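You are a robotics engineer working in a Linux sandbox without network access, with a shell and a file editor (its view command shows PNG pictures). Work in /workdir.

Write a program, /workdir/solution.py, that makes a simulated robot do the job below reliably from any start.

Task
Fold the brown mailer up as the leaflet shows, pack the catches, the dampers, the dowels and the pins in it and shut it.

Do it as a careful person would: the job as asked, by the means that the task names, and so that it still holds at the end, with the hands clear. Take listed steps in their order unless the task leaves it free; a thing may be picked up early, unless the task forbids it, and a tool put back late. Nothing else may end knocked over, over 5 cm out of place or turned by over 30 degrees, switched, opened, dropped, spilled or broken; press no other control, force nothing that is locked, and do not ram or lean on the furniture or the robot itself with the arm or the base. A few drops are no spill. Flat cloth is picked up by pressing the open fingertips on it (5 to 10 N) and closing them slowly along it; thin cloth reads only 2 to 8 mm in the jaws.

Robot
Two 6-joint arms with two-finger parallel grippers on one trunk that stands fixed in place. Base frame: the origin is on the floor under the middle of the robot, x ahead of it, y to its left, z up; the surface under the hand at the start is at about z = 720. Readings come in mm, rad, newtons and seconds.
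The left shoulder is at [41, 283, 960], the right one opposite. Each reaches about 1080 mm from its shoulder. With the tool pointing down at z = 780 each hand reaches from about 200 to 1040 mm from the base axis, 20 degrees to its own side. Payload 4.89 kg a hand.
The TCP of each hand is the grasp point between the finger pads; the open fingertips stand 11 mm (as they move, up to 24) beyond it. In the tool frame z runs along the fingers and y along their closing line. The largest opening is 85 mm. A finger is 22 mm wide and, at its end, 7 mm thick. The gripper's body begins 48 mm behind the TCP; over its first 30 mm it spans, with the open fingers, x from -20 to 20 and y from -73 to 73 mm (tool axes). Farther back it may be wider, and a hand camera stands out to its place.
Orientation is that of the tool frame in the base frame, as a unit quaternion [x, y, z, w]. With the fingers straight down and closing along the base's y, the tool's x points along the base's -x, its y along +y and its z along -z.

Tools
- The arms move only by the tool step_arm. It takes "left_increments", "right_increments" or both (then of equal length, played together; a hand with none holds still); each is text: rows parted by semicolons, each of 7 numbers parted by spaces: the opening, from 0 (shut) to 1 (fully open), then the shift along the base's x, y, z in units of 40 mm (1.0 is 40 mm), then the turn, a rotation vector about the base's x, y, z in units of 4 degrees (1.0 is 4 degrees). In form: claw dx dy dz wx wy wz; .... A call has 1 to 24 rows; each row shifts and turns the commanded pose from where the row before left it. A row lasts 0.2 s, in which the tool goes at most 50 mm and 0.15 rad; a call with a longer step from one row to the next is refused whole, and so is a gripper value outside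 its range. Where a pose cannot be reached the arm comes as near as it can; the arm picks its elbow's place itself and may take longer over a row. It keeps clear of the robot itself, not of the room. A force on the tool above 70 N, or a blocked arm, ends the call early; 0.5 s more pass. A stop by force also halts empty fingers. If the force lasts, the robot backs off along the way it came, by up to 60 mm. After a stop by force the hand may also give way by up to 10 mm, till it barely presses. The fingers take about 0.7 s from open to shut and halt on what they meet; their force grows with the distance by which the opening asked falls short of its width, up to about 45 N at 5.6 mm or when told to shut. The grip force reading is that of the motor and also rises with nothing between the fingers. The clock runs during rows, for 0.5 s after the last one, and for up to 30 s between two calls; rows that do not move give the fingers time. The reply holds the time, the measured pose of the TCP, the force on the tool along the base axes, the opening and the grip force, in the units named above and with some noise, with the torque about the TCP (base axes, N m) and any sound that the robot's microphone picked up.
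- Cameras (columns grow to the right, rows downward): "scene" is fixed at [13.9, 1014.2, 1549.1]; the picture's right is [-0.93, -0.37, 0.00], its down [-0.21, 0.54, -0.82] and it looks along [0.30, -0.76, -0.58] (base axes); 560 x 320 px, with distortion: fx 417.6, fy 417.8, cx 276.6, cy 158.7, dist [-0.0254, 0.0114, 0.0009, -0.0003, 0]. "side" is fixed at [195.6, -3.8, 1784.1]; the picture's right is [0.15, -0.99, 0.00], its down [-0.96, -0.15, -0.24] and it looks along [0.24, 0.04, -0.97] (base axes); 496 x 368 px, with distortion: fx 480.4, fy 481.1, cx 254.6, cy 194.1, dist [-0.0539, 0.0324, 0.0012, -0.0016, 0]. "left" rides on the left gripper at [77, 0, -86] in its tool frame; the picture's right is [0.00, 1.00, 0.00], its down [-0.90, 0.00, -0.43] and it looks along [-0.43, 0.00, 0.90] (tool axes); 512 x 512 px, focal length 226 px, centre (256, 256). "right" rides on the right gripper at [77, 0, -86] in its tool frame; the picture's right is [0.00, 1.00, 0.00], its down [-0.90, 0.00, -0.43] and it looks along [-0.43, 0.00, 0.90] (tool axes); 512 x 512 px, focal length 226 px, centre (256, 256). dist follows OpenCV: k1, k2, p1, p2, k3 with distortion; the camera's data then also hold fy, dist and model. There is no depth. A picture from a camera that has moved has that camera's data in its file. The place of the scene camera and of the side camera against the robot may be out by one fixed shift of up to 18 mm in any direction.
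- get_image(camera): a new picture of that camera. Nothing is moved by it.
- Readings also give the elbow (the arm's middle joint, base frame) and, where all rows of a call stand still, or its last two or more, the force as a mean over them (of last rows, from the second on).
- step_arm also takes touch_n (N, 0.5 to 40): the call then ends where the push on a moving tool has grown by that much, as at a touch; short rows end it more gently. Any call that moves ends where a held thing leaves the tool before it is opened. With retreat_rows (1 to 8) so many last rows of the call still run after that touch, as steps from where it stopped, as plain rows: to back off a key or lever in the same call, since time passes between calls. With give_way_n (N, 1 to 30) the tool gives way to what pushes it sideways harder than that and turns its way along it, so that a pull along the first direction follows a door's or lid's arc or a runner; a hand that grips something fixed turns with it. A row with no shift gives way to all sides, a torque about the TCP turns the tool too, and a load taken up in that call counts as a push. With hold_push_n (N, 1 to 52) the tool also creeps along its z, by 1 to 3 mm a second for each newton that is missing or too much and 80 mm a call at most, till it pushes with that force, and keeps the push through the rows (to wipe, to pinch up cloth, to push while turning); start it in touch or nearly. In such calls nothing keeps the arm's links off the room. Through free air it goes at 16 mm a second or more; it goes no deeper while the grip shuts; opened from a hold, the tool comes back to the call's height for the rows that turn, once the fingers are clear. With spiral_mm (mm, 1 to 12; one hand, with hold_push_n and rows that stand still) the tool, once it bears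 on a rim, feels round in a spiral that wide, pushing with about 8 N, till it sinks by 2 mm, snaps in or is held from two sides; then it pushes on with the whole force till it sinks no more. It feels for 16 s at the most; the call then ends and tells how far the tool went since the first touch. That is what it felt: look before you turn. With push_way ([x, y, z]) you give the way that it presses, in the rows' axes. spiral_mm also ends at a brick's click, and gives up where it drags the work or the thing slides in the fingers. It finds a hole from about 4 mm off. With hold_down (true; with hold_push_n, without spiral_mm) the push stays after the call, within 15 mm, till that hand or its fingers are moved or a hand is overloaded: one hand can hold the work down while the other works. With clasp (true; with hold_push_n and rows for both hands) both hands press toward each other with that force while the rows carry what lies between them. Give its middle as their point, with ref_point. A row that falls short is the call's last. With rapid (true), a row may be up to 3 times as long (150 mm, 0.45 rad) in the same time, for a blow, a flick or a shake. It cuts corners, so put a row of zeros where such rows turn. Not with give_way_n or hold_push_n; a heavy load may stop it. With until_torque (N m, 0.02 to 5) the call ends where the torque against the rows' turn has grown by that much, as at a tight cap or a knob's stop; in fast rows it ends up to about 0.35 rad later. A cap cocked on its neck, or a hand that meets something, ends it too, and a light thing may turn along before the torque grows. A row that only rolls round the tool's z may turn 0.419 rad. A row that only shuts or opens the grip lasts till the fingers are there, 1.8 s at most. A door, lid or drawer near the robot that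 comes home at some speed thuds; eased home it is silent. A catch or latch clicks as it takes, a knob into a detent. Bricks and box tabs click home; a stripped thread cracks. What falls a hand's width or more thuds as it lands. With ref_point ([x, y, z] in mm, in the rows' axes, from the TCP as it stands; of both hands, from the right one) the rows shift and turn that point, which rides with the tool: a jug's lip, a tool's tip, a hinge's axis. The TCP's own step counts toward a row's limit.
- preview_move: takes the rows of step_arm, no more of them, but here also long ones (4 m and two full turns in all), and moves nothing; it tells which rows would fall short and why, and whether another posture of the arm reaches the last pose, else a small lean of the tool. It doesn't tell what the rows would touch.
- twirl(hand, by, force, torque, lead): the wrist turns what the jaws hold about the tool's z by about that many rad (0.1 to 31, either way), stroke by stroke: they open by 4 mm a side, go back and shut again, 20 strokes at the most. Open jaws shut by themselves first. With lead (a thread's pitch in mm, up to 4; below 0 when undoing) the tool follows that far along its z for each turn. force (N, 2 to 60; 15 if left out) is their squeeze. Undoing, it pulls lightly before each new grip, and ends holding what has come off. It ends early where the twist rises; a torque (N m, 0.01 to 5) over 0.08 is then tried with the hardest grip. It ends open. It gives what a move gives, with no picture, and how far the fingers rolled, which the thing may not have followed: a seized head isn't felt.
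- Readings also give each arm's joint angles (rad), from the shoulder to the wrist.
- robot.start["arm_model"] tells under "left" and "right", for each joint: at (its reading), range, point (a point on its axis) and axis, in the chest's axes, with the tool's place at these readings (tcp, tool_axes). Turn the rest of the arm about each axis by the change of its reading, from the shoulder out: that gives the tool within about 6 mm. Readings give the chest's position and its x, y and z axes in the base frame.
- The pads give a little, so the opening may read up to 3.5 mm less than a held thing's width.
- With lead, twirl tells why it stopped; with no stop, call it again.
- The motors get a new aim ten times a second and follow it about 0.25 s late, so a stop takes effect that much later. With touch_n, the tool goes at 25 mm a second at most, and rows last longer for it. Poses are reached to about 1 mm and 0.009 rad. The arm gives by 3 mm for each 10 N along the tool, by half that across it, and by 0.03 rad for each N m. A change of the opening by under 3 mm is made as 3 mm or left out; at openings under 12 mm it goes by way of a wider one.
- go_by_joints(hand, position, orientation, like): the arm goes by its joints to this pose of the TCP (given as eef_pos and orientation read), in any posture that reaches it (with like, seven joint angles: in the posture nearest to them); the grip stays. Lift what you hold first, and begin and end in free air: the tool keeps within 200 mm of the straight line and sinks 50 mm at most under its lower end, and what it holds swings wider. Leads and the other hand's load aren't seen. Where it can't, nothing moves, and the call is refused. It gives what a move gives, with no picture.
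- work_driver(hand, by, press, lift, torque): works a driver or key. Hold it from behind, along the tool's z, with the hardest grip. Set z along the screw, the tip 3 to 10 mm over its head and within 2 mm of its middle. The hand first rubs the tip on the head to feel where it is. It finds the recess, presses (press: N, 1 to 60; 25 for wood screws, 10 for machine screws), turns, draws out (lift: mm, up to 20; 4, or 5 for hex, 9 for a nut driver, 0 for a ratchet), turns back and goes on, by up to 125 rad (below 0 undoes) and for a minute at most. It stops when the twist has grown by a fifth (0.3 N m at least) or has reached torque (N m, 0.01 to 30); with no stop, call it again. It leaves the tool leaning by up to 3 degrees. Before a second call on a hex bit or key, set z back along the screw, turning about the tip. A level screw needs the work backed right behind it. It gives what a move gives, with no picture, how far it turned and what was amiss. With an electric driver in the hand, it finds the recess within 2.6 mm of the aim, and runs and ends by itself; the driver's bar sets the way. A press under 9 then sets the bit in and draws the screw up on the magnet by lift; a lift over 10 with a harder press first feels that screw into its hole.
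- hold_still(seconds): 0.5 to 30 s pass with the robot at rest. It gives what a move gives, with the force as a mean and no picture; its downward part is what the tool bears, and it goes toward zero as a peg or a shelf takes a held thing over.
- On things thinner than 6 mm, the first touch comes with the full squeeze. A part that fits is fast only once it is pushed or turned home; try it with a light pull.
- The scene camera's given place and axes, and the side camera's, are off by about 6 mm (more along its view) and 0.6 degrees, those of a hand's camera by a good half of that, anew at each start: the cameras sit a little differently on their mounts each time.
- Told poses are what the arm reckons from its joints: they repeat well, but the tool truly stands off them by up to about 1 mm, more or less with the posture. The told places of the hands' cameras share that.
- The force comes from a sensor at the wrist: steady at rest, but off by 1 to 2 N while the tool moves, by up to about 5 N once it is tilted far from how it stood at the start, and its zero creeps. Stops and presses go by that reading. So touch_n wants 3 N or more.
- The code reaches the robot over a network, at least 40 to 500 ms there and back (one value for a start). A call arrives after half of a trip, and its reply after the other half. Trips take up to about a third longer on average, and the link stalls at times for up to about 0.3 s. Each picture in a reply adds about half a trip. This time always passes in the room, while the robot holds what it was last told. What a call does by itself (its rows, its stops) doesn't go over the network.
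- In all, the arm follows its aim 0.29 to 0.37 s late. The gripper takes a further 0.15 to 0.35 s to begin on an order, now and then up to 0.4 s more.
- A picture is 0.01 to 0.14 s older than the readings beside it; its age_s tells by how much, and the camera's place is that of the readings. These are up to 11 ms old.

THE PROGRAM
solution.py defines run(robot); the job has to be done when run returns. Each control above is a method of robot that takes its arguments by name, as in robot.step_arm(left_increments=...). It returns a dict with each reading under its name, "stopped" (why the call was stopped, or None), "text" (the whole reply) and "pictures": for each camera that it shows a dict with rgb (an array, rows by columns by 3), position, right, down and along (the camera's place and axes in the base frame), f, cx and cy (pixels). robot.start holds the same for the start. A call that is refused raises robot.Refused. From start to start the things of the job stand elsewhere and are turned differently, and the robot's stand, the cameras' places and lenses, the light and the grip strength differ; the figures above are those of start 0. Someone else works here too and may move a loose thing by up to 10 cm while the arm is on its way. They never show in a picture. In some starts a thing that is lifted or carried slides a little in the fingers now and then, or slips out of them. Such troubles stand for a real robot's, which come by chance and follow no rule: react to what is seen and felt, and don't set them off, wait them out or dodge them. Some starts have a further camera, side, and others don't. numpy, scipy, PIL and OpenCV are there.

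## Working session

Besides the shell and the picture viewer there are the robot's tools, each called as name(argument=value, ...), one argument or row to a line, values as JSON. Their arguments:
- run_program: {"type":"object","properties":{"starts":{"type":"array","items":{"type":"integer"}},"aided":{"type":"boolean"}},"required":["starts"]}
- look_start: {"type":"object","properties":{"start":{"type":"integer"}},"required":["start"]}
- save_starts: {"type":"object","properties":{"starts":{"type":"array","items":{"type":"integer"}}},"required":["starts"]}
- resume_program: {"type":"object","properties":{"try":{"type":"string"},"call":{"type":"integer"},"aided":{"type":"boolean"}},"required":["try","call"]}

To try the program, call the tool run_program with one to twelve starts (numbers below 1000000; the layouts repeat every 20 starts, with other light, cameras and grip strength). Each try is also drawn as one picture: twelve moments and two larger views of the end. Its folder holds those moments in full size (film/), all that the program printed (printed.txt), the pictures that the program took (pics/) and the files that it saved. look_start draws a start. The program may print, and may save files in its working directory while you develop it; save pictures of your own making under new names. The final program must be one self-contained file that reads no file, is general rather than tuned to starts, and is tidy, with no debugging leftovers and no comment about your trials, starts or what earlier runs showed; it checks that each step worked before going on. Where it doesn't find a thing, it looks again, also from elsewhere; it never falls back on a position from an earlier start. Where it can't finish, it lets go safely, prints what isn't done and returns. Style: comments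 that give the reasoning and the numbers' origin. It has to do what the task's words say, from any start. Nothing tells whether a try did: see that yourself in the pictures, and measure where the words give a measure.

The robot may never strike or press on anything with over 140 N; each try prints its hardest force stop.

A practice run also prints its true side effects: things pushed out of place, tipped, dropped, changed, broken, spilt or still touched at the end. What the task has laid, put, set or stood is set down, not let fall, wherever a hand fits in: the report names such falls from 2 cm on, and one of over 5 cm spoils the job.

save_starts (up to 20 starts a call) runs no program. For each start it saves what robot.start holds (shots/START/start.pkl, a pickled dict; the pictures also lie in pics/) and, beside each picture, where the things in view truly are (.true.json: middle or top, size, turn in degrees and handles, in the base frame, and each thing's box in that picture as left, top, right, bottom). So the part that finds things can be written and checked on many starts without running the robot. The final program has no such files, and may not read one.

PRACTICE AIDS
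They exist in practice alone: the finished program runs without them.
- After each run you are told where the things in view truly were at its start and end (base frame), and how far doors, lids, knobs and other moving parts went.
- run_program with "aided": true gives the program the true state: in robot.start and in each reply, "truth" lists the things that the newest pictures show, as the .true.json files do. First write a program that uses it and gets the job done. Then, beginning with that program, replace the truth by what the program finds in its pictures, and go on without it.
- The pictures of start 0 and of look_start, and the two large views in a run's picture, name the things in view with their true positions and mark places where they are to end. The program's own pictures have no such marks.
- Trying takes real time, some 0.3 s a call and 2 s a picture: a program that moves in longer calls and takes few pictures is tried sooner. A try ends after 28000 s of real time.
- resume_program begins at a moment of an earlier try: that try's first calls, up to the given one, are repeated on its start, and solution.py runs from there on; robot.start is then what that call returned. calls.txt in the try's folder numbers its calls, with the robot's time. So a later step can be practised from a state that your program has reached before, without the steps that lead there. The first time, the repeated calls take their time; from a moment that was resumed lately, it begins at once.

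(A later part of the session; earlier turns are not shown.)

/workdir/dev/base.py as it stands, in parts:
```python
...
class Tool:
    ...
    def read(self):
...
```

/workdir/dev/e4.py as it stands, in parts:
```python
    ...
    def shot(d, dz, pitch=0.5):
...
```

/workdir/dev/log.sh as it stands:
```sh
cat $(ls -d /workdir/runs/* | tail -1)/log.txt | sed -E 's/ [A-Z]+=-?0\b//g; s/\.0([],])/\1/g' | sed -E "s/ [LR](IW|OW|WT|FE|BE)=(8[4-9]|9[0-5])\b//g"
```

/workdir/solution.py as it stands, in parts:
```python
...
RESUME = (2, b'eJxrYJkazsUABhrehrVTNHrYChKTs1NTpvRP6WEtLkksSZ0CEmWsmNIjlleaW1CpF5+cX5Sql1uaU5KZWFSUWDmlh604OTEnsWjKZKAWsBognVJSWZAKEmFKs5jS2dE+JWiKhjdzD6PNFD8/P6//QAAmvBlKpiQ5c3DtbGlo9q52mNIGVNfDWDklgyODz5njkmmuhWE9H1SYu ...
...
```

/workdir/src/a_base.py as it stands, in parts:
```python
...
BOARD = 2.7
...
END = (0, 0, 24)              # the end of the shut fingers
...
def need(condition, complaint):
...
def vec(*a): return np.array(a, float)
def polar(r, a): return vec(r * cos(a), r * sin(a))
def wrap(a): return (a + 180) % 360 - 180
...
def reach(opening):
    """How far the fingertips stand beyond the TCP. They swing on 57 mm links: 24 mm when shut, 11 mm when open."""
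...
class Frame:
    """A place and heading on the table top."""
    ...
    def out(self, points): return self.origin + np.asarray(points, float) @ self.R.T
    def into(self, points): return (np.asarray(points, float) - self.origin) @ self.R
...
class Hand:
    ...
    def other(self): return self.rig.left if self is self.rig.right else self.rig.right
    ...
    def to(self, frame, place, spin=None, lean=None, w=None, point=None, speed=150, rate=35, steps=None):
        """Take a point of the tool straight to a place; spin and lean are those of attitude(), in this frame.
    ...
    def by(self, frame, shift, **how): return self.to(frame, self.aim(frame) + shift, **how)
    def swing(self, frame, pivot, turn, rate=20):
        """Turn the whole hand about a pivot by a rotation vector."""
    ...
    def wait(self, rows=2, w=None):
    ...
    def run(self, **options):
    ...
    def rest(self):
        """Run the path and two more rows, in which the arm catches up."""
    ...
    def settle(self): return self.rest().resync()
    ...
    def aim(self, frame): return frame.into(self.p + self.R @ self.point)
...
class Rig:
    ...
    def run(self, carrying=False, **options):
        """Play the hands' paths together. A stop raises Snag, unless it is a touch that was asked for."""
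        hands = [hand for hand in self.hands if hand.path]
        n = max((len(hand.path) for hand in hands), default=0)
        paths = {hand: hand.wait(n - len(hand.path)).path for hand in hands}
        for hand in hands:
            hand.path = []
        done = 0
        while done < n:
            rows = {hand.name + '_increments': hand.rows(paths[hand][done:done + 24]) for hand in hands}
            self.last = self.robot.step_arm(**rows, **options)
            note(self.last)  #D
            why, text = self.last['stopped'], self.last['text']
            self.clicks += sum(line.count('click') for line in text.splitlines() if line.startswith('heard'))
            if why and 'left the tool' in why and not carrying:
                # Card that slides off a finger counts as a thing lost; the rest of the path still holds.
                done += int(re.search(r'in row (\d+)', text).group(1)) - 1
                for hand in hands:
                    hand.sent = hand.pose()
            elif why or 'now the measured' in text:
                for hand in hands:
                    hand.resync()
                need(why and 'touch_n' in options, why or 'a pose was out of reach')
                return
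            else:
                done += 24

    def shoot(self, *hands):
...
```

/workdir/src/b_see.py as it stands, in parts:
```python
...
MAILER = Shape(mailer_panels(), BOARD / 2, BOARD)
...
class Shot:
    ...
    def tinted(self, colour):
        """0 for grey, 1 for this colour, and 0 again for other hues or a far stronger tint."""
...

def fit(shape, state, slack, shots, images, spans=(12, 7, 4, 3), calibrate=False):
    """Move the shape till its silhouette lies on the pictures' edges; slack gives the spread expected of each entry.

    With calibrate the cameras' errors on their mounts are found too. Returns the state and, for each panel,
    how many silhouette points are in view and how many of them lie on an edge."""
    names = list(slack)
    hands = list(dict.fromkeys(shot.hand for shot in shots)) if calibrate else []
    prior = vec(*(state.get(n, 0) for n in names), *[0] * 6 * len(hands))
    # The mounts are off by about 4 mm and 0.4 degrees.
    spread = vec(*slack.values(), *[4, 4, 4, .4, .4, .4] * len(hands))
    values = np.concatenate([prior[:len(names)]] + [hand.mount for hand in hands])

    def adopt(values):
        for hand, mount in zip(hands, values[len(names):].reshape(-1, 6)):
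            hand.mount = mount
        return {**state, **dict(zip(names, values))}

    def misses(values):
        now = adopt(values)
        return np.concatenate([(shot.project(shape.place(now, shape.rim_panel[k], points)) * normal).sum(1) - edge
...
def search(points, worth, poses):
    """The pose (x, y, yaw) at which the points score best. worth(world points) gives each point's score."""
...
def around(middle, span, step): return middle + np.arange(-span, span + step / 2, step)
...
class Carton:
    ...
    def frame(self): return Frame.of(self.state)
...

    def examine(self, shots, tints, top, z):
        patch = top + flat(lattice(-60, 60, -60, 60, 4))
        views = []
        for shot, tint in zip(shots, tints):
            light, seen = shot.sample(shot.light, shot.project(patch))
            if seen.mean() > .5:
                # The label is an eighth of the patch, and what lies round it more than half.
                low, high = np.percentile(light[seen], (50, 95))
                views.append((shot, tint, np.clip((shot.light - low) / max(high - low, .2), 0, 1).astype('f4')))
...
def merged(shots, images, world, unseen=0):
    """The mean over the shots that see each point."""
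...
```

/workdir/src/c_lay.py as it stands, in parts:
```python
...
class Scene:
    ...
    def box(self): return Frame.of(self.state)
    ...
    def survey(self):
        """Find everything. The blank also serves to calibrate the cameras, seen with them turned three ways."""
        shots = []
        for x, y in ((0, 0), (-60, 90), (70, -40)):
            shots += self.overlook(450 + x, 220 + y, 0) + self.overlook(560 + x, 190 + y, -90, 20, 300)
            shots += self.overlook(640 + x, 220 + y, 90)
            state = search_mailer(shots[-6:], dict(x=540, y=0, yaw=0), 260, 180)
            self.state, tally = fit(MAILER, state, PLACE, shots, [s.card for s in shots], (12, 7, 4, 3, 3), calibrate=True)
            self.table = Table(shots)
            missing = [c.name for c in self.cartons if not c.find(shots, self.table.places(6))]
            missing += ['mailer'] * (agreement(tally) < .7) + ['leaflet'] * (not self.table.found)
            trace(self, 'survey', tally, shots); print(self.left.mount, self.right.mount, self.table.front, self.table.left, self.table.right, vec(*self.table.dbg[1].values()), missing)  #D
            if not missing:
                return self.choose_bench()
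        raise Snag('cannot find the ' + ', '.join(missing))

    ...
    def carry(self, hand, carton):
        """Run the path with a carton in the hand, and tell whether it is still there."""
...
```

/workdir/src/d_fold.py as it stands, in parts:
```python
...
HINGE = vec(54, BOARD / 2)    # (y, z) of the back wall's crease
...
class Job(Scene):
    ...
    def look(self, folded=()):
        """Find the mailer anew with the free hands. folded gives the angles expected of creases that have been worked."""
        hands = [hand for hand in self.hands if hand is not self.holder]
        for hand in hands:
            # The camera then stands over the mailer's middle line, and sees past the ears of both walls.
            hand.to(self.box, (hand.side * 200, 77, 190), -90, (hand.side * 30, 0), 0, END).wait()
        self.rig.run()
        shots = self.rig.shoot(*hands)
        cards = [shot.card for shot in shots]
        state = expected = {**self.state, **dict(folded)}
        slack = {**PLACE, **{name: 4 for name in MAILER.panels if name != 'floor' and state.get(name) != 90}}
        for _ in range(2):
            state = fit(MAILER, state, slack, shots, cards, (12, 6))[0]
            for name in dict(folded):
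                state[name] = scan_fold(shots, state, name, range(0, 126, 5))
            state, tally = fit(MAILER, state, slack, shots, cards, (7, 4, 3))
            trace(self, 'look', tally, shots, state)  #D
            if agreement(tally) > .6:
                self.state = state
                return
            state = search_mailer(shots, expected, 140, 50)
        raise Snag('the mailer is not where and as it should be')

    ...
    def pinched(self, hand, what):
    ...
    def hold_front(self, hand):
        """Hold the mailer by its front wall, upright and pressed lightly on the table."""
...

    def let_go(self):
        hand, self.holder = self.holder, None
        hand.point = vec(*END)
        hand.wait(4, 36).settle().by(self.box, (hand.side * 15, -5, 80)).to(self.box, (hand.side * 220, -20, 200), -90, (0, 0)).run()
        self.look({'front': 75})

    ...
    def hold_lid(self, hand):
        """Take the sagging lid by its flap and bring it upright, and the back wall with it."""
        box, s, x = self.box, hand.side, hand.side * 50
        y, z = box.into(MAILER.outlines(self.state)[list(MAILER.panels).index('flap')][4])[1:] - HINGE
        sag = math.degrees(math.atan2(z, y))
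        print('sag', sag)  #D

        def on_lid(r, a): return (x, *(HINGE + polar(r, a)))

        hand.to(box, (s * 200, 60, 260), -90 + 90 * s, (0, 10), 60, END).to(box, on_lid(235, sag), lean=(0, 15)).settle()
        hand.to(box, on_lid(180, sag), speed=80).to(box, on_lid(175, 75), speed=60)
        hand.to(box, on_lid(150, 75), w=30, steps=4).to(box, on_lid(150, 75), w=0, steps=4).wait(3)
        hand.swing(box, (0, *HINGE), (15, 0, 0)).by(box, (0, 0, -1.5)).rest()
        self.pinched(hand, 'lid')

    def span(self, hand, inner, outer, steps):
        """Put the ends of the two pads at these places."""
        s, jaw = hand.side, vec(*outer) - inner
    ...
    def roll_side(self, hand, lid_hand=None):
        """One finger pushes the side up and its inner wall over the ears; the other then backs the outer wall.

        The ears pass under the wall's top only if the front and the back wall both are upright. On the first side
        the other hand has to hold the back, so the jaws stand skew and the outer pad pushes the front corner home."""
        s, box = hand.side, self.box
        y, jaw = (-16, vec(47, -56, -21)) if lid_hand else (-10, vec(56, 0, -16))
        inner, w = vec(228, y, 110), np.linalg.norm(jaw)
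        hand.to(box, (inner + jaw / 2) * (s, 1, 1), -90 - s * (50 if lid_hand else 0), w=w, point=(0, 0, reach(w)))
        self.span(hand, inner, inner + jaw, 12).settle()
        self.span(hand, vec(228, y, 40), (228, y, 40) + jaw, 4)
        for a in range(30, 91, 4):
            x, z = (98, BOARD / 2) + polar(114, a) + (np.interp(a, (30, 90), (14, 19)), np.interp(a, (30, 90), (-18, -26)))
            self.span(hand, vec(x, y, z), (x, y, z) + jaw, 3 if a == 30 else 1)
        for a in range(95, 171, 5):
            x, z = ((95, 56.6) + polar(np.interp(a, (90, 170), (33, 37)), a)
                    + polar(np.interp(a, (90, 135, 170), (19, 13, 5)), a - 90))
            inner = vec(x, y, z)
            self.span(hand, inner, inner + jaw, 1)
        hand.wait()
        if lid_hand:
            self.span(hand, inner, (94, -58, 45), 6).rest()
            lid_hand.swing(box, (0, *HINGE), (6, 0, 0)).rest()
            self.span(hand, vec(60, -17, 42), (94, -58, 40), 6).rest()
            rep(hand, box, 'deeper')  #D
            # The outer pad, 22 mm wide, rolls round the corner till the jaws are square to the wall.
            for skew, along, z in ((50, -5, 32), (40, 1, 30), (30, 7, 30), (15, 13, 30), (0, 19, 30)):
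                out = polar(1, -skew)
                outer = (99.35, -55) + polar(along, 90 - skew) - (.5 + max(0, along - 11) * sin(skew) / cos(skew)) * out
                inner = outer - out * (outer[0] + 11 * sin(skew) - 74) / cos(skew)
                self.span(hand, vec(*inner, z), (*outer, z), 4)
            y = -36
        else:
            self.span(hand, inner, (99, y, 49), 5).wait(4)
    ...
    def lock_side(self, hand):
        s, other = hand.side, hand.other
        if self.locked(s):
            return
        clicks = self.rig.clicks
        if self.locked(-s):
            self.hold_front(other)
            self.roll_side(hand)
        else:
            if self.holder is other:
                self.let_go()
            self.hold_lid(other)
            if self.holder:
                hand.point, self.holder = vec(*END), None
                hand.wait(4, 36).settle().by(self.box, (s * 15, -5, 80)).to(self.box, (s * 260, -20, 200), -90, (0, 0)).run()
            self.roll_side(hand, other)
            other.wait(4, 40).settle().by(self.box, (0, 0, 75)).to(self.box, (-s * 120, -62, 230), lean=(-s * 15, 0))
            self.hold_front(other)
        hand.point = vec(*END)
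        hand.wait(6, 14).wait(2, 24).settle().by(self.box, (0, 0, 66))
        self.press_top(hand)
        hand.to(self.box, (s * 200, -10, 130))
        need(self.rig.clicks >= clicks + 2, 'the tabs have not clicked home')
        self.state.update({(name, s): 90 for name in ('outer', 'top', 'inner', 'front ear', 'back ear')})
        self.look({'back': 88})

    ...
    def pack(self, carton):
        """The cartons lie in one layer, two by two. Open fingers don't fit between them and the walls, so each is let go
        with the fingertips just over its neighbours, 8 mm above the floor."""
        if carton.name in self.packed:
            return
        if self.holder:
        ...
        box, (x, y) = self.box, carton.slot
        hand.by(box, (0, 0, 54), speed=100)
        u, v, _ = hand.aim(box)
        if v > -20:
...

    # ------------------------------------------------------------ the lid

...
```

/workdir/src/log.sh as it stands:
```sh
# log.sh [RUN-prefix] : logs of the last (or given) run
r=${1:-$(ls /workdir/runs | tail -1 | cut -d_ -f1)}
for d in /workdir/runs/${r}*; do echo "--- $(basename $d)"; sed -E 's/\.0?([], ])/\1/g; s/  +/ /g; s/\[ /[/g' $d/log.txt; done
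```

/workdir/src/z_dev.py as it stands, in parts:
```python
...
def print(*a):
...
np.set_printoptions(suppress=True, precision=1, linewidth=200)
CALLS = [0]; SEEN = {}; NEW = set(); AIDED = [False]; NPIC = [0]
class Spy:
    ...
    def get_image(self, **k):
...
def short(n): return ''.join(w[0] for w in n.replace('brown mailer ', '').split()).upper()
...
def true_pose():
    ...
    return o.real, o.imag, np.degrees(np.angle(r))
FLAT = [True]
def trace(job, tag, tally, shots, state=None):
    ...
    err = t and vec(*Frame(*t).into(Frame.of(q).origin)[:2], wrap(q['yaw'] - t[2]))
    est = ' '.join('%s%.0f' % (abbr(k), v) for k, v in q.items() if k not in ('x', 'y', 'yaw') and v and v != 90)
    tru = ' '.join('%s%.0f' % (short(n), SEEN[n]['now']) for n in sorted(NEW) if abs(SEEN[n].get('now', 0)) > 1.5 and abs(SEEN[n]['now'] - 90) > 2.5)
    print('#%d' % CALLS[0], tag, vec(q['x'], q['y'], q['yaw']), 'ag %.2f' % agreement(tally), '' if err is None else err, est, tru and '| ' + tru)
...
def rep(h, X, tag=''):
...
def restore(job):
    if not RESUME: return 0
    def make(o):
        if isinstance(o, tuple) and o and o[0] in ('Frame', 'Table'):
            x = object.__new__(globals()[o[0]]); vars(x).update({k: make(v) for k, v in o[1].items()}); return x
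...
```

resume_program(
  try="045_start15",
  call=49,
  aided=true,
)

```text
start 15: the program ran to its end; ended at 416 s after 91 calls; force stops 0; side effects: wr box lid is still touched; wr box flap is still touched; wr box right inner is still touched; picture: runs/046_start15/film.png
truly, at the start (base frame, mm): brown mailer middle [435.0, 15.0, 721.0], turned -97.0 degrees; catches middle [494.0, 334.0, 729.0], turned -6.0 degrees; brown mailer inside top [439.0, 14.0, 723.0], turned -97.0 degrees; dampers middle [599.0, 290.0, 729.0], turned 107.0 degrees; dowels middle [502.0, -266.0, 729.0], turned 2.0 degrees; pins middle [390.0, -317.0, 729.0], turned -91.0 degrees; brown mailer right lid wing middle [583.0, -111.0, 721.0], turned to 0.0 degrees (shut 90.0, open 0.0); brown mailer right back ear middle [500.0, -113.0, 721.0], turned to 0.0 degrees (shut 90.0, open 0.0); brown mailer tuck flap middle [671.0, -14.0, 721.0], turned to -0.0 degrees (shut 90.0, open 0.0); mailer leaflet middle [822.0, 32.0, 853.0], turned -80.0 degrees; brown mailer lid middle [595.0, -5.0, 721.0], turned to -0.0 degrees (shut 90.0, open 0.0); brown mailer right inner wall middle [412.0, -171.0, 721.0], turned to 0.0 degrees (shut 90.0, open 0.0); brown mailer left lid wing middle [609.0, 101.0, 721.0], turned to 0.0 degrees (shut 90.0, open 0.0); brown mailer right wall top middle [416.0, -141.0, 721.0], turned to 0.0 degrees (shut 90.0, open 0.0); brown mailer back wall middle [516.0, 5.0, 721.0], turned to -0.0 degrees (shut 90.0, open 0.0); brown mailer right outer wall middle [420.0, -111.0, 721.0], turned to -0.0 degrees (shut 90.0, open 0.0)
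truly, at the end (base frame, mm): brown mailer middle [438.0, -3.0, 721.0], turned -90.0 degrees; catches middle [517.0, 396.0, 729.0], turned -90.0 degrees; brown mailer inside top [442.0, -3.0, 723.0], turned -90.0 degrees; dampers middle [599.0, 290.0, 729.0], turned 107.0 degrees; dowels middle [557.0, -324.0, 729.0], turned 90.0 degrees; pins middle [480.0, -424.0, 729.0], turned -90.0 degrees; brown mailer right front ear middle [391.0, -90.0, 755.0], turned to 107.8 degrees (shut 90.0, open 0.0); brown mailer right outer wall middle [437.0, -104.0, 749.0], turned to 83.7 degrees (shut 90.0, open 0.0); brown mailer right wall top middle [437.0, -104.0, 778.0], turned to 59.4 degrees (shut 90.0, open 0.0); brown mailer right inner wall middle [437.0, -75.0, 778.0], turned to 42.0 degrees (shut 90.0, open 0.0); brown mailer tuck flap middle [479.0, -3.0, 905.0], turned to 0.6 degrees (shut 90.0, open 0.0); brown mailer right back ear middle [467.0, -98.0, 747.0], turned to 89.1 degrees (shut 90.0, open 0.0); brown mailer lid middle [486.0, -3.0, 829.0], turned to 4.6 degrees (shut 90.0, open 0.0); brown mailer left lid wing middle [487.0, 104.0, 830.0], turned to 0.1 degrees (shut 90.0, open 0.0); brown mailer front wall middle [371.0, -2.0, 746.0], turned to 62.2 degrees (shut 90.0, open 0.0); brown mailer right lid wing middle [485.0, -110.0, 830.0], turned to 0.1 degrees (shut 90.0, open 0.0)
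truly, parts that move: brown mailer right lid wing turns from 90 (shut) to 0 (open) degrees: 0 at the start, 0 to 0.3 on the way, 0.1 at the end; brown mailer right back ear turns from 90 (shut) to 0 (open) degrees: 0 at the start, -0.1 to 135 on the way, 89.1 at the end; brown mailer tuck flap turns from 90 (shut) to 0 (open) degrees: -0 at the start, -1.4 to 0.6 on the way, 0.6 at the end; brown mailer lid turns from 90 (shut) to 0 (open) degrees: -0 at the start, -0.4 to 8.6 on the way, 4.6 at the end; brown mailer right inner wall turns from 90 (shut) to 0 (open) degrees: 0 at the start, 0 to 42.4 on the way, 42 at the end; brown mailer left lid wing turns from 90 (shut) to 0 (open) degrees: 0 at the start, 0 to 0.1 on the way, 0.1 at the end; brown mailer right wall top turns from 90 (shut) to 0 (open) degrees: 0 at the start, 0 to 65.6 on the way, 59.4 at the end; brown mailer back wall turns from 90 (shut) to 0 (open) degrees: -0 at the start, -0 to 134.7 on the way, 86.5 at the end
```

```bash
cd /workdir; sh src/log.sh
```

```text
--- 046_start15
== 2 the back and front walls at call 49
l press off [-0.8 1.1 7.2] F [-0.5 -1.2 18.1] w 0.0
r table off [0.4 -0.3 0.9] F [0.3 0.7 2.6] w 60.3
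r edge off [0.6 -2.9 0.7] F [-0.5 -7.1 3.7] w 62.3
r lifted off [0.6 -5.9 0.5] F [3.8 -13.5 4.8] w 63.5
r floor off [-0.3 -0.2 -0.4] F [1.6 -1.2 1.2] w 2.9
r floor off [-0.7 -0.6 0.8] F [0.4 3.1 3.3] w 2.9
r front wall off [-0.3 0.5 -0.1] F [-0.1 0.3 -0.9] w 2.9
r front wall off [-0.6 0.2 0.8] F [0.3 0.6 2.2] w 2.9
#80 look [437.1 -0.3 -90.1] ag 0.91 [-1 0.2 -0.2] Ba57 Li-0 Fl0 Lfe-0 Lbe-2 Lo2 Lt0 Li0 Lw-1 Rbe1 Ro1 Rt-0 Ri-0 Rw2 | BW57
== 3 the left ears at call 80
#86 look [437.3 -0 -90.1] ag 0.95 [-1.5 0.4 -0.3] Ba58 Li-1 Fl1 Lfe80 Lbe80 Lo4 Lt-1 Li-1 Lw-1 Rbe2 Ro2 Rt-1 Ri-1 Rw2 | BW57 LBE74 LFE77
== 4 the right ears at call 86
#91 look [440 -1.3 -90 ] ag 0.89 [-0.7 0 0 ] Fr67 Ba57 Li0 Fl4 Lfe82 Lbe80 Lo3 Lt-3 Li-3 Lw1 Rfe-2 Rbe1 Ro1 Rt-1 Ri-1 Rw4 | LBE74
l front wall off [-0.3 -0.1 1.8] F [-1 -1.1 5.4] w 2.9
#99 look [438.5 -3.7 -90 ] ag 0.98 [2.6 -1.4 -0.2] Ba56 Li0 Fl2 Lfe82 Lbe77 Lo4 Lt-3 Li-2 Lw0 Rfe80 Rbe80 Ro3 Rt-2 Ri-2 Rw1 | BW56 LBE74 LFE77 RBE73 RFE80
== 5 raising the right side at call 99
#107 look [438.7 -4 -90.2] ag 0.98 [2.7 -1.2 -0.3] Ba57 Li1 Fl2 Lfe82 Lbe76 Lo4 Lt-3 Li-2 Lw0 Rfe80 Rbe80 Ro41 Rt-2 Ri-2 Rw-0 | BW57 LBE74 LFE77 RFE85 ROW38
== 6 raising the left side at call 107
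#112 look [442.9 -2.9 -91.2] ag 0.92 [0.9 -0.1 -0.2] Fr67 Ba56 Li2 Fl2 Lfe82 Lbe78 Lo5 Lt-5 Li-4 Lw1 Rfe81 Rbe78 Ro41 Rt-3 Ri-3 Rw2 | LBE74 RBE73 ROW38
r front wall off [-0.5 -0.4 1.9] F [0 -0.1 5 ] w 2.9
#122 look [442.7 -1.6 -91.1] ag 0.94 [-1.2 -0.2 -0.1] Ba58 Li0 Fl3 Lfe82 Lbe77 Lo40 Lt-1 Li0 Lw0 Rfe81 Rbe76 Ro40 Rt-3 Ri-3 Rw3 | BW58 LFE84 LOW38 RBE73 RFE84 ROW36
== 7 locking the right side at call 122
sag 58.6
l lid off [-0.2 1.7 2 ] F [-1.9 1 3.5] w 3.2
r deeper off [-1 1.9 7.7] F [0.7 -0.3 19.1] w 64.4
NOTE #134 ['r16 (right hand): the held thing left the tool]
NOTE #135 ['r11 (right hand): the held thing left the tool]
r clamp off [-2.1 0.9 2.4] F [-2.6 -0.4 9.5] w 71.9
Not done: locking the right side (the inner wall has not come down).
```

```bash
cd /workdir; ls runs/046*/pics | tail -4; ls runs/046*/film; rm -f /tmp/v.png; python3 - <<'E'
import cv2,glob,numpy as np
d=glob.glob('/workdir/runs/046*')[0]
p=sorted(glob.glob(d+'/pics/*.png'))[-3:]
ims=[cv2.imread(f) for f in p]
ims=[cv2.resize(i,(i.shape[1]*480//i.shape[0],480)) for i in ims]
cv2.imwrite('/tmp/v.png',np.hstack(ims))
E
```

```text
176_right.json
176_right.png
177_scene.json
177_scene.png
00_0s.png
01_26s.png
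02_53s.png
03_70s.png
04_99s.png
05_119s.png
06_153s.png
07_185s.png
08_242s.png
09_290s.png
10_362s.png
11_416s.png
```

View /tmp/v.png

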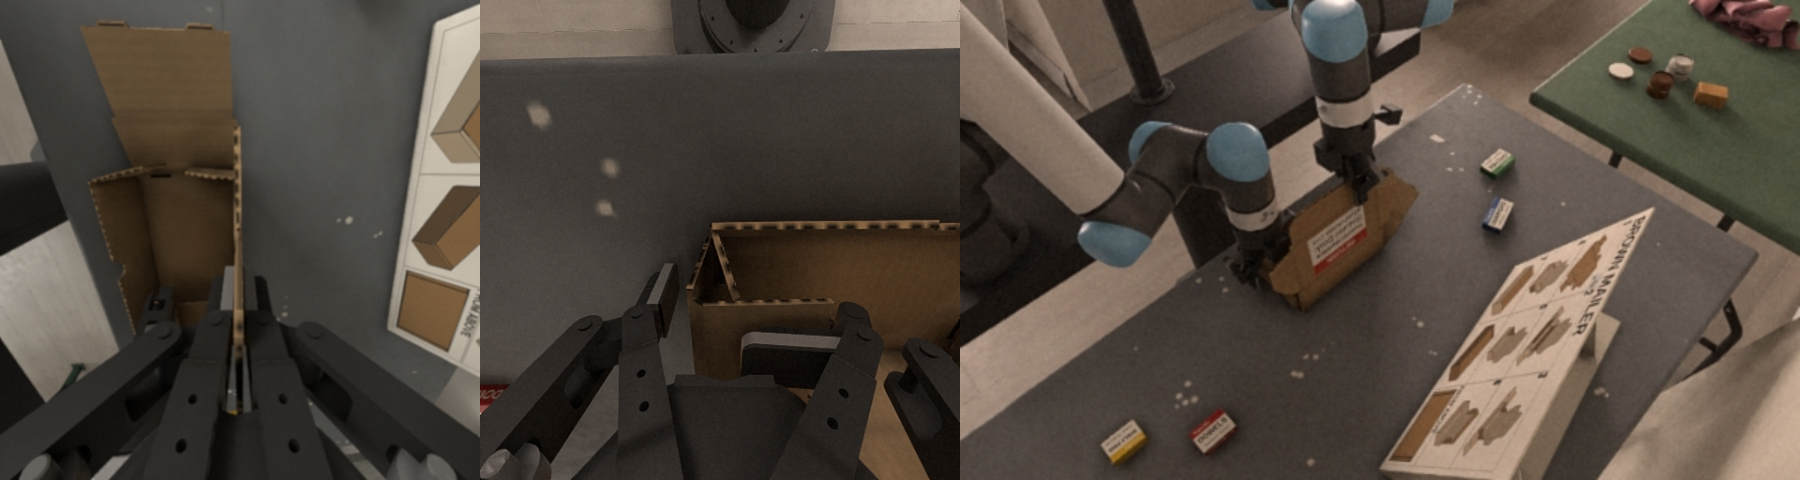

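```bash
cd /workdir; cat >> src/z_dev.py <<'E'
def peek(job, tag, *cams):
    if not AIDED[0]: return
    job.rig.run()
    for c in cams or ('side' if 'side' in job.rig.robot.start['pictures'] else 'scene',): job.rig.robot.get_image(camera=c)
    FLAT[0] = False; t = true_pose()
    print('#%d' % CALLS[0], tag, t and vec(*job.box.into((t[0], t[1], 720))[:2], wrap(t[2] - job.box.yaw)), ' '.join('%s%.0f' % (short(n), SEEN[n]['now']) for n in sorted(NEW) if abs(SEEN[n].get('now', 0)) > 1.5))
E
python3 - <<'E'
s=open('src/b_see.py').read()
s=s.replace("def fit(shape, state, slack, shots, images, spans=(12, 7, 4, 3), calibrate=False):","def fit(shape, state, slack, shots, images, spans=(12, 7, 4, 3), calibrate=0):")
s=s.replace("""    With calibrate the cameras' errors on their mounts are found too. Returns the state and, for each panel,
    how many silhouette points are in view and how many of them lie on an edge.""","""    The cameras' errors on their mounts are found too if calibrate, the share of them still in doubt, is not 0.
    Returns the state and, for each panel, how many silhouette points are in view and how many of them lie on an edge.""")
s=s.replace("""    prior = vec(*(state.get(n, 0) for n in names), *[0] * 6 * len(hands))
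""","""    values = prior = np.concatenate([[state.get(n, 0) for n in names]] + [hand.mount for hand in hands])
""")
s=s.replace("""*[4, 4, 4, .4, .4, .4] * len(hands))
    values = np.concatenate([prior[:len(names)]] + [hand.mount for hand in hands])
""","""*np.tile(calibrate * vec(4, 4, 4, .4, .4, .4), len(hands)))
""")
open('src/b_see.py','w').write(s)
s=open('src/c_lay.py').read()
s=s.replace("calibrate=True","calibrate=1")
open('src/c_lay.py','w').write(s)
s=open('src/d_fold.py').read()
s=s.replace("""        y, jaw = (-16, vec(47, -56, -21)) if lid_hand else (-10, vec(56, 0, -16))""","""        y, jaw = (-27, vec(31, -68, -26)) if lid_hand else (-10, vec(56, 0, -16))""")
s=s.replace("-90 - s * (50 if lid_hand else 0)","-90 - s * (65 if lid_hand else 0)")
s=s.replace("""            self.span(hand, inner, (94, -58, 45), 6).rest()
            lid_hand.swing(box, (0, *HINGE), (6, 0, 0)).rest()
            self.span(hand, vec(60, -17, 42), (94, -58, 40), 6).rest()
            rep(hand, box, 'deeper')  #D
""","""            peek(self, 'over')  #D
            self.span(hand, inner + (0, 11, 0), (94, -56.5, 42), 10).rest()
            peek(self, 'corner'); rep(hand, box)  #D
            lid_hand.swing(box, (0, *HINGE), (5, 0, 0)).rest()
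            peek(self, 'swung'); rep(hand, box)  #D
            self.span(hand, vec(60, -16, 42), (94, -57, 40), 6).rest()
            peek(self, 'deeper'); rep(hand, box)  #D
""")
s=s.replace("""            y = -36
""","""            y = -36
            peek(self, 'square')  #D
""")
s=s.replace("""            if self.holder is other:
                self.let_go()
            self.hold_lid(other)
            if self.holder:
                hand.point, self.holder = vec(*END), None
                hand.wait(4, 36).settle().by(self.box, (s * 15, -5, 80)).to(self.box, (s * 260, -20, 200), -90, (0, 0)).run()
            self.roll_side(hand, other)
            other.wait(4, 40)""","""            self.hold_front(hand)
            self.hold_lid(other)
            self.let_go(other)
            self.roll_side(hand, other)
            self.holder = None
            other.wait(4, 40)""")
s=s.replace("""    def let_go(self):
        hand, self.holder = self.holder, None
""","""    def let_go(self, next_holder=None):
        hand, self.holder = self.holder, next_holder
""")
s=s.replace("""        self.pinched(hand, 'lid')

    def span""","""        self.pinched(hand, 'lid')
        self.state.update(back=89, lid=0, flap=0)

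    def span""")
s=s.replace("""fit(MAILER, state, slack, shots, cards, (7, 4, 3))
""","""fit(MAILER, state, slack, shots, cards, (7, 4, 3), .3 * (len(hands) - 1))
""")
open('src/d_fold.py','w').write(s)
s=open('src/z_dev.py').read()
s=s.replace("if k not in ('x', 'y', 'yaw') and v and v != 90)","if k not in ('x', 'y', 'yaw') and abs(v) > 6 and v != 90 and abs(v - LASTEST.get(k, 0)) > 5); LASTEST.update(q)")
s=s.replace("FLAT = [True]","FLAT = [True]; LASTEST = {}; LASTTRU = {}")
s=s.replace("if abs(SEEN[n].get('now', 0)) > 1.5 and abs(SEEN[n]['now'] - 90) > 2.5)","if abs(SEEN[n].get('now', 0) - LASTTRU.get(n, 0)) > 3); LASTTRU.update({n: SEEN[n].get('now', 0) for n in NEW})")
s=s.replace("    if not RESUME: return 0\n","    if not RESUME: return 0\n    AIDED[0] = 'truth' in job.rig.last\n")
open('src/z_dev.py','w').write(s)
E
sed -i 's/AIDED = \[False\]/AIDED = [False]/' src/z_dev.py; python3 src/mk.py from 046 7
```

```text
resume 046_start15 call 122
```

resume_program(
  try="046_start15",
  call=122,
  aided=true,
)

```text
start 15: the program ran to its end; ended at 387 s after 25 calls; force stops 0; side effects: wr box lid is still touched; wr box flap is still touched; wr box right inner is still touched; picture: runs/047_start15/film.png
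truly, at the start (base frame, mm): brown mailer middle [435.0, 15.0, 721.0], turned -97.0 degrees; catches middle [494.0, 334.0, 729.0], turned -6.0 degrees; brown mailer inside top [439.0, 14.0, 723.0], turned -97.0 degrees; dampers middle [599.0, 290.0, 729.0], turned 107.0 degrees; dowels middle [502.0, -266.0, 729.0], turned 2.0 degrees; pins middle [390.0, -317.0, 729.0], turned -91.0 degrees; brown mailer right lid wing middle [583.0, -111.0, 721.0], turned to 0.0 degrees (shut 90.0, open 0.0); brown mailer right back ear middle [500.0, -113.0, 721.0], turned to 0.0 degrees (shut 90.0, open 0.0); brown mailer tuck flap middle [671.0, -14.0, 721.0], turned to -0.0 degrees (shut 90.0, open 0.0); mailer leaflet middle [822.0, 32.0, 853.0], turned -80.0 degrees; brown mailer lid middle [595.0, -5.0, 721.0], turned to -0.0 degrees (shut 90.0, open 0.0); brown mailer right inner wall middle [412.0, -171.0, 721.0], turned to 0.0 degrees (shut 90.0, open 0.0); brown mailer left lid wing middle [609.0, 101.0, 721.0], turned to 0.0 degrees (shut 90.0, open 0.0); brown mailer right wall top middle [416.0, -141.0, 721.0], turned to 0.0 degrees (shut 90.0, open 0.0); brown mailer back wall middle [516.0, 5.0, 721.0], turned to -0.0 degrees (shut 90.0, open 0.0); brown mailer right outer wall middle [420.0, -111.0, 721.0], turned to -0.0 degrees (shut 90.0, open 0.0)
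truly, at the end (base frame, mm): brown mailer middle [436.0, -4.0, 722.0], turned -91.0 degrees; catches middle [517.0, 396.0, 729.0], turned -90.0 degrees; brown mailer inside top [440.0, -4.0, 723.0], turned -91.0 degrees; dampers middle [599.0, 290.0, 729.0], turned 107.0 degrees; dowels middle [557.0, -324.0, 729.0], turned 90.0 degrees; pins middle [480.0, -424.0, 729.0], turned -90.0 degrees; brown mailer right inner wall middle [434.0, -191.0, 722.0], turned to 0.4 degrees (shut 90.0, open 0.0); brown mailer tuck flap middle [482.0, -4.0, 905.0], turned to 0.2 degrees (shut 90.0, open 0.0); brown mailer right wall top middle [435.0, -161.0, 722.0], turned to 0.0 degrees (shut 90.0, open 0.0); brown mailer lid middle [488.0, -4.0, 829.0], turned to 6.5 degrees (shut 90.0, open 0.0); brown mailer left lid wing middle [489.0, 103.0, 830.0], turned to 0.1 degrees (shut 90.0, open 0.0); brown mailer right outer wall middle [435.0, -130.0, 722.0], turned to -0.8 degrees (shut 90.0, open 0.0); brown mailer right front ear middle [392.0, -103.0, 755.0], turned to 79.4 degrees (shut 90.0, open 0.0); brown mailer right back ear middle [468.0, -106.0, 749.0], turned to 72.9 degrees (shut 90.0, open 0.0); brown mailer left back ear middle [469.0, 94.0, 748.0], turned to 81.2 degrees (shut 90.0, open 0.0); brown mailer back wall middle [491.0, -5.0, 750.0], turned to 88.1 degrees (shut 90.0, open 0.0)
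truly, parts that move: brown mailer right lid wing turns from 90 (shut) to 0 (open) degrees: 0 at the start, 0 to 0.3 on the way, 0.1 at the end; brown mailer right back ear turns from 90 (shut) to 0 (open) degrees: 0 at the start, -0.1 to 135 on the way, 72.9 at the end; brown mailer tuck flap turns from 90 (shut) to 0 (open) degrees: -0 at the start, -0.8 to 0.2 on the way, 0.2 at the end; brown mailer lid turns from 90 (shut) to 0 (open) degrees: -0 at the start, -0.4 to 8.8 on the way, 6.5 at the end; brown mailer right inner wall turns from 90 (shut) to 0 (open) degrees: 0 at the start, -1.3 to 1.3 on the way, 0.4 at the end; brown mailer left lid wing turns from 90 (shut) to 0 (open) degrees: 0 at the start, 0 to 0.1 on the way, 0.1 at the end; brown mailer right wall top turns from 90 (shut) to 0 (open) degrees: 0 at the start, -1.8 to 1.6 on the way, 0 at the end; brown mailer back wall turns from 90 (shut) to 0 (open) degrees: -0 at the start, -0 to 134.7 on the way, 88.1 at the end
```

```bash
cd /workdir; sh src/log.sh
```

```text
--- 047_start15
== 7 locking the right side at call 122
sag 58.6
l lid off [-0.5 1.2 1.3] F [-3.8 1.2 4 ] w 3.2
#130 look [441.9 -5.4 -91.3] ag 0.96 [2.1 -0.1 -0.9] Fr66 Ba87 Lfe81 Lbe78 Lo36 Rfe81 Rbe76 Ro36 | BW86 LBE79 LFE77 LOW33 L4
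NOTE #132 ["right hand out of reach, approached as far as the arm can: row 2 (row 2: the arm would meet the robot's body; short by 7 mm and 0 rad)"]
#134 over [-1.9 -0.9 0.7] BW87 LBE79 L4 RBE78 RFE80 ROW30
#136 corner [-1.9 -0.9 0.7] BW87 L4 RBE78 RFE80 ROW29
r off [121.3 -0.1 -11.7] F [-0.1 0.4 0.1] w 61.2
#138 swung [-3.3 -3.9 0.3] LBE80 L9 RBE78 RFE80 ROW28
r off [121.3 -0 -11.7] F [-0 0.2 -0.1] w 61.2
#140 deeper [-3.3 -3.9 0.3] LBE80 L8 RBE73 RFE80 ROW18
r off [121.2 0 -11.2] F [0.1 0.4 -0.1] w 55.1
#142 square [-3.3 -3.9 0.3] LBE81 L8 RBE73 RFE80 ROW11 RWT-2
r clamp off [118.9 1.3 -4 ] F [-5.8 -2.5 22.3] w 0.0
Not done: locking the right side (the inner wall has not come down).
```

```bash
cd /workdir; python3 - <<'E'
s=open('src/a_base.py').read()
s=s.replace("elif why or 'now the measured' in text:","elif why or 'out of reach' in text:")
s=s.replace("""            rows = {hand.name""","""            for hand in hands: margin(hand, paths[hand][done:done + 24])  #D
            rows = {hand.name""")
open('src/a_base.py','w').write(s)
s=open('src/d_fold.py').read()
a=s.index("        y, jaw = (-27, vec(31"); b=s.index("        for a in range(95, 171, 5):")
s=s[:a]+"""        y, jaw = -10, vec(56, 0, -16)
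        inner, w = vec(228, y, 110), np.linalg.norm(jaw)
        hand.to(box, (inner + jaw / 2) * (s, 1, 1), -90, (s * 16, 0), w, (0, 0, reach(w))).settle()
        self.span(hand, vec(228, y, 40), (228, y, 40) + jaw, 4)
        for a in range(30, 91, 3):
            if lid_hand and a > 45:
                # By the top of the arc the outer finger stands well before the front wall, which leans out by 25 mm.
                y, jaw = y - 17 / 15, jaw + vec(-25, -68, -10) / 15
            x, z = (98, BOARD / 2) + polar(114, a) + (np.interp(a, (30, 90), (14, 19)), np.interp(a, (30, 90), (-18, -26)))
            self.span(hand, vec(x, y, z), (x, y, z) + jaw, 3 if a == 30 else 1)
"""+s[b:]
open('src/d_fold.py','w').write(s)
E
cat >> src/z_dev.py <<'E'
def margin(hand, poses):
    m = min(math.dist((p - 266 * R[:, 2])[:2], (60, -420 * hand.side)) for p, R, w in poses)
    if m < 297: print('TIGHT #%d' % (CALLS[0] + 1), hand.name, m)
E
python3 src/mk.py from 046 7
```

```text
resume 046_start15 call 122
```

resume_program(
  try="046_start15",
  call=122,
  aided=true,
)

```text
start 15: the program ran to its end; ended at 542 s after 82 calls; force stops 0; side effects: none; picture: runs/048_start15/film.png
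truly, at the start (base frame, mm): brown mailer middle [435.0, 15.0, 721.0], turned -97.0 degrees; catches middle [494.0, 334.0, 729.0], turned -6.0 degrees; brown mailer inside top [439.0, 14.0, 723.0], turned -97.0 degrees; dampers middle [599.0, 290.0, 729.0], turned 107.0 degrees; dowels middle [502.0, -266.0, 729.0], turned 2.0 degrees; pins middle [390.0, -317.0, 729.0], turned -91.0 degrees; brown mailer right lid wing middle [583.0, -111.0, 721.0], turned to 0.0 degrees (shut 90.0, open 0.0); brown mailer right back ear middle [500.0, -113.0, 721.0], turned to 0.0 degrees (shut 90.0, open 0.0); brown mailer tuck flap middle [671.0, -14.0, 721.0], turned to -0.0 degrees (shut 90.0, open 0.0); mailer leaflet middle [822.0, 32.0, 853.0], turned -80.0 degrees; brown mailer lid middle [595.0, -5.0, 721.0], turned to -0.0 degrees (shut 90.0, open 0.0); brown mailer right inner wall middle [412.0, -171.0, 721.0], turned to 0.0 degrees (shut 90.0, open 0.0); brown mailer left lid wing middle [609.0, 101.0, 721.0], turned to 0.0 degrees (shut 90.0, open 0.0); brown mailer right wall top middle [416.0, -141.0, 721.0], turned to 0.0 degrees (shut 90.0, open 0.0); brown mailer back wall middle [516.0, 5.0, 721.0], turned to -0.0 degrees (shut 90.0, open 0.0); brown mailer right outer wall middle [420.0, -111.0, 721.0], turned to -0.0 degrees (shut 90.0, open 0.0)
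truly, at the end (base frame, mm): brown mailer middle [440.0, -5.0, 721.0], turned -92.0 degrees; catches middle [423.0, 30.0, 732.0], turned -92.0 degrees; brown mailer inside top [444.0, -5.0, 723.0], turned -92.0 degrees; dampers middle [465.0, 26.0, 732.0], turned 89.0 degrees; dowels middle [557.0, -324.0, 729.0], turned 90.0 degrees; pins middle [480.0, -424.0, 729.0], turned -90.0 degrees; brown mailer front wall middle [386.0, -3.0, 749.0], turned to 90.2 degrees (shut 90.0, open 0.0); brown mailer tuck flap middle [495.0, -7.0, 905.0], turned to -0.2 degrees (shut 90.0, open 0.0); brown mailer lid middle [495.0, -7.0, 829.0], turned to 0.5 degrees (shut 90.0, open 0.0); brown mailer right lid wing middle [491.0, -114.0, 830.0], turned to 0.1 degrees (shut 90.0, open 0.0); brown mailer right wall top middle [437.0, -100.0, 777.0], turned to 84.4 degrees (shut 90.0, open 0.0); brown mailer left wall top middle [444.0, 90.0, 776.0], turned to 92.9 degrees (shut 90.0, open 0.0); brown mailer left front ear middle [413.0, 91.0, 748.0], turned to 89.5 degrees (shut 90.0, open 0.0); brown mailer right inner wall middle [437.0, -96.0, 750.0], turned to 94.8 degrees (shut 90.0, open 0.0); brown mailer left inner wall middle [444.0, 86.0, 749.0], turned to 86.4 degrees (shut 90.0, open 0.0); brown mailer left lid wing middle [499.0, 100.0, 830.0], turned to 0.1 degrees (shut 90.0, open 0.0)
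truly, parts that move: brown mailer right lid wing turns from 90 (shut) to 0 (open) degrees: 0 at the start, 0 to 0.1 on the way, 0.1 at the end; brown mailer right back ear turns from 90 (shut) to 0 (open) degrees: 0 at the start, 0 to 90.1 on the way, 89.5 at the end; brown mailer tuck flap turns from 90 (shut) to 0 (open) degrees: -0 at the start, -1.3 to -0 on the way, -0.2 at the end; brown mailer lid turns from 90 (shut) to 0 (open) degrees: -0 at the start, -0.4 to 7.5 on the way, 0.5 at the end; brown mailer right inner wall turns from 90 (shut) to 0 (open) degrees: 0 at the start, 0 to 110.2 on the way, 94.8 at the end; brown mailer left lid wing turns from 90 (shut) to 0 (open) degrees: 0 at the start, 0 to 0.1 on the way, 0.1 at the end; brown mailer right wall top turns from 90 (shut) to 0 (open) degrees: 0 at the start, 0 to 97.6 on the way, 84.4 at the end; brown mailer back wall turns from 90 (shut) to 0 (open) degrees: -0 at the start, -0 to 89.3 on the way, 89.3 at the end
```

```bash
cd /workdir; sh src/log.sh
```

```text
--- 048_start15
== 7 locking the right side at call 122
sag 58.6
l lid off [0.1 1 1.5] F [-2.2 0.7 3.5] w 3.2
#130 look [440.8 -4.6 -91.8] ag 0.98 [1.8 -0.1 -0.7] Fr66 Ba87 Lfe81 Lbe78 Lo35 Rfe81 Rbe76 Ro35 | BW86 LBE79 LFE77 LOW32 L4
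#134 over [-3.6 -2.9 -0 ] FW66 L4 RBE90 RFE101 RIW16 ROW90 RWT61
#136 corner [-2.4 -0 0.2] FW82 L4 RBE90 RFE90 RIW12 ROW90 RWT66
r off [0 -1.2 0.1] F [0.5 -2.1 1.2] w 59.7
#138 swung [-2.6 0 0.7] FW82 L8 RBE90 RFE90 RIW12 ROW90 RWT66
r off [0.1 -1 0.1] F [1 -1 1] w 59.7
#140 deeper [-2.2 0.1 0.5] FW84 L7 RBE90 RFE90 RIW37 ROW90 RWT87
r off [0.6 -1 0.9] F [2.3 -1.6 2.4] w 53.9
NOTE #141 ['r10 (right hand): the held thing left the tool]
NOTE #142 ['r11 (right hand): the held thing left the tool]
#144 square [-1.8 1.1 1.1] FW86 L6 RBE89 RFE89 RIW50 ROW89 RWT97
r clamp off [-0.4 -0.2 0.9] F [-2.1 0.1 3 ] w 9.6
l front wall off [-0.4 0.4 0.7] F [-1.5 -0.3 1.1] w 3.2
NOTE #152 ['heard: click, click']
r top off [-0.9 0.4 7.8] F [-1.4 -3.3 19.8] w 0.0
#155 look [439.3 -7.3 -92 ] ag 0.95 [3 -1 -0.3] | FW90 LBE75 LFE82 LOW26 L1 RFE90 RIW95
== 8 locking the left side at call 155
#160 look [440.2 -5.8 -92.1] ag 0.95 [1.4 0.1 -0.2] | RBE89 ROW90 RWT84
r front wall off [0.2 0.1 0.8] F [-0.7 0.9 1.7] w 2.9
l deeper off [-0.2 0.3 1.8] F [-3.6 -0.5 3.8] w 36.0
l clamp off [-0.4 -0.2 0.5] F [-5.6 0.7 2.2] w 9.3
NOTE #171 ['heard: click, click']
l top off [1 0 7.5] F [1 -2.8 21.5] w 0.0
#174 look [439.6 -5.1 -92.4] ag 0.90 [0.2 -0.5 -0.5] | BW89 LFE90 LIW86
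== 9 packing the catches at call 174
#179 look [440 -5.5 -92.3] ag 0.93 [0.5 -0.2 -0.4] | LBE90 LOW90 LWT93
#181 catches [516.5 395.2 -89.8] q 0.91 0.94 [-0.8 0.6 9 -0.2 0 ]
grip catches 66.1 21.3
TIGHT #185 left 293.4
l put off [0.4 -0.2 -0 ] F [0.8 0.2 0 ] w 66.1
#190 catches [422.7 27.9 -91.5] q 0.62 0.50 [-2.1 0.2 12 -0.5 0 ]
[2.3 -0.6]
== 10 packing the dampers at call 190
#193 dampers [599.7 288.9 108.4] q 0.88 0.94 [1.2 0.4 9 -1.4 0 ]
grip dampers 70.5 21.2
l put off [-0.1 0.7 -0.4] F [0.4 0.4 0.4] w 70.5
Not done: packing the dampers (the dampers are not in the mailer).
```

```bash
cd /workdir; ls runs/048*/pics | grep png | tail -8; rm -f /tmp/v.png; python3 - <<'E'
import cv2,glob,numpy as np
d=glob.glob('/workdir/runs/048*')[0]
p=sorted(glob.glob(d+'/pics/*left.png'))
ims=[cv2.imread(f)[60:400,40:472] for f in (p[-4],p[-2])]
cv2.imwrite('/tmp/v.png',cv2.resize(np.hstack(ims),None,fx=1.4,fy=1.4))
E
```

```text
221_right.png
223_left.png
233_left.png
236_left.png
245_left.png
246_left.png
247_right.png
248_scene.png
```

View /tmp/v.png

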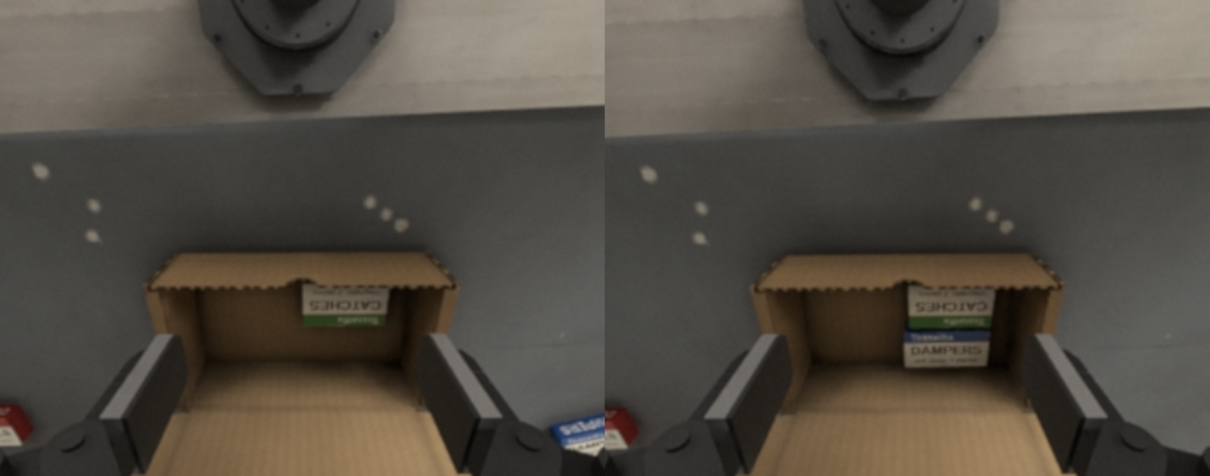

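```bash
cd /workdir; python3 - <<'E'
s=open('src/b_see.py').read()
s=s.replace("""    def examine(self, shots, tints, top, z):""","""    def shows(self, shots, frame):
        \"\"\"Is the carton's stripe seen on the mailer's floor, within 12 mm of this frame and either way round?\"\"\"
        tints, (x, y, _) = [shot.tinted(self.colour) for shot in shots], frame.origin
        poses = around(x, 12, 2), around(y, 12, 2), [frame.yaw, frame.yaw + 180]
        score = search(self.probes[21:28] + (0, 0, BOARD), lambda world: merged(shots, tints, world), poses)[0]
        print('shows', self.name, '%.2f' % score)  #D
        return score > .3

    def examine(self, shots, tints, top, z):""")
open('src/b_see.py','w').write(s)
s=open('src/d_fold.py').read()
a=s.index("        hand.by(box, (0, 0, 54), speed=100)"); b=s.index("    # ------------------------------------------------------------ the lid")
s=s[:a]+"""        u, v, z = hand.aim(box)
        s = math.copysign(1, u)
        if v > 0:
            # Low over the table, and round the wings, which reach out to 133.
            hand.to(box, (s * max(abs(u), 235), v, z)).to(box, (s * 230, 0, z), -90, (0, -15))
        if v > 0 or abs(u) > 165:
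            hand.to(box, (s * 165, -15, z), -90, (0, -15))
        hand.by(box, (0, 0, 78 - z), speed=100).to(box, (x, y - 6, 78), -90, (0, -15))
        hand.to(box, (x, y, 55), speed=60).to(box, (x, y, 19.5), speed=40)
        need(self.carry(hand, carton), 'lost the ' + carton.name)
        rep(hand, box, 'put')  #D
        hand.wait(4, carton.length + 4).settle().by(box, (0, -20, 80))
        hand.to(box, (-hand.side * 50, -30, 130), -90 + 90 * hand.side, (0, 0), 0, END, rate=45).settle()
        need(carton.shows(self.rig.shoot(hand), Frame(*box.out((x, y, 0))[:2], box.yaw)), 'the %s are not in the mailer' % carton.name)
        if carton.name in NEW: print(box.into(SEEN[carton.name]['centre']) - (x, y, 0), SEEN[carton.name]['tilt'])  #D
        self.packed.add(carton.name)
        hand.to(box, (hand.side * 230, -30, 190), -90, speed=220, rate=45)

"""+s[b:]
s=s.replace("""inner + (0, 11, 0), (94, -56.5, 42), 10)""","""inner + (4, 17, 0), (93, -55.5, 42), 10)""")
s=s.replace("""vec(60, -16, 42), (94, -57, 40), 6)""","""vec(62, -10, 42), (93, -56, 40), 6)""")
open('src/d_fold.py','w').write(s)
E
python3 src/mk.py from 048 10
```

```text
resume 048_start15 call 190
```

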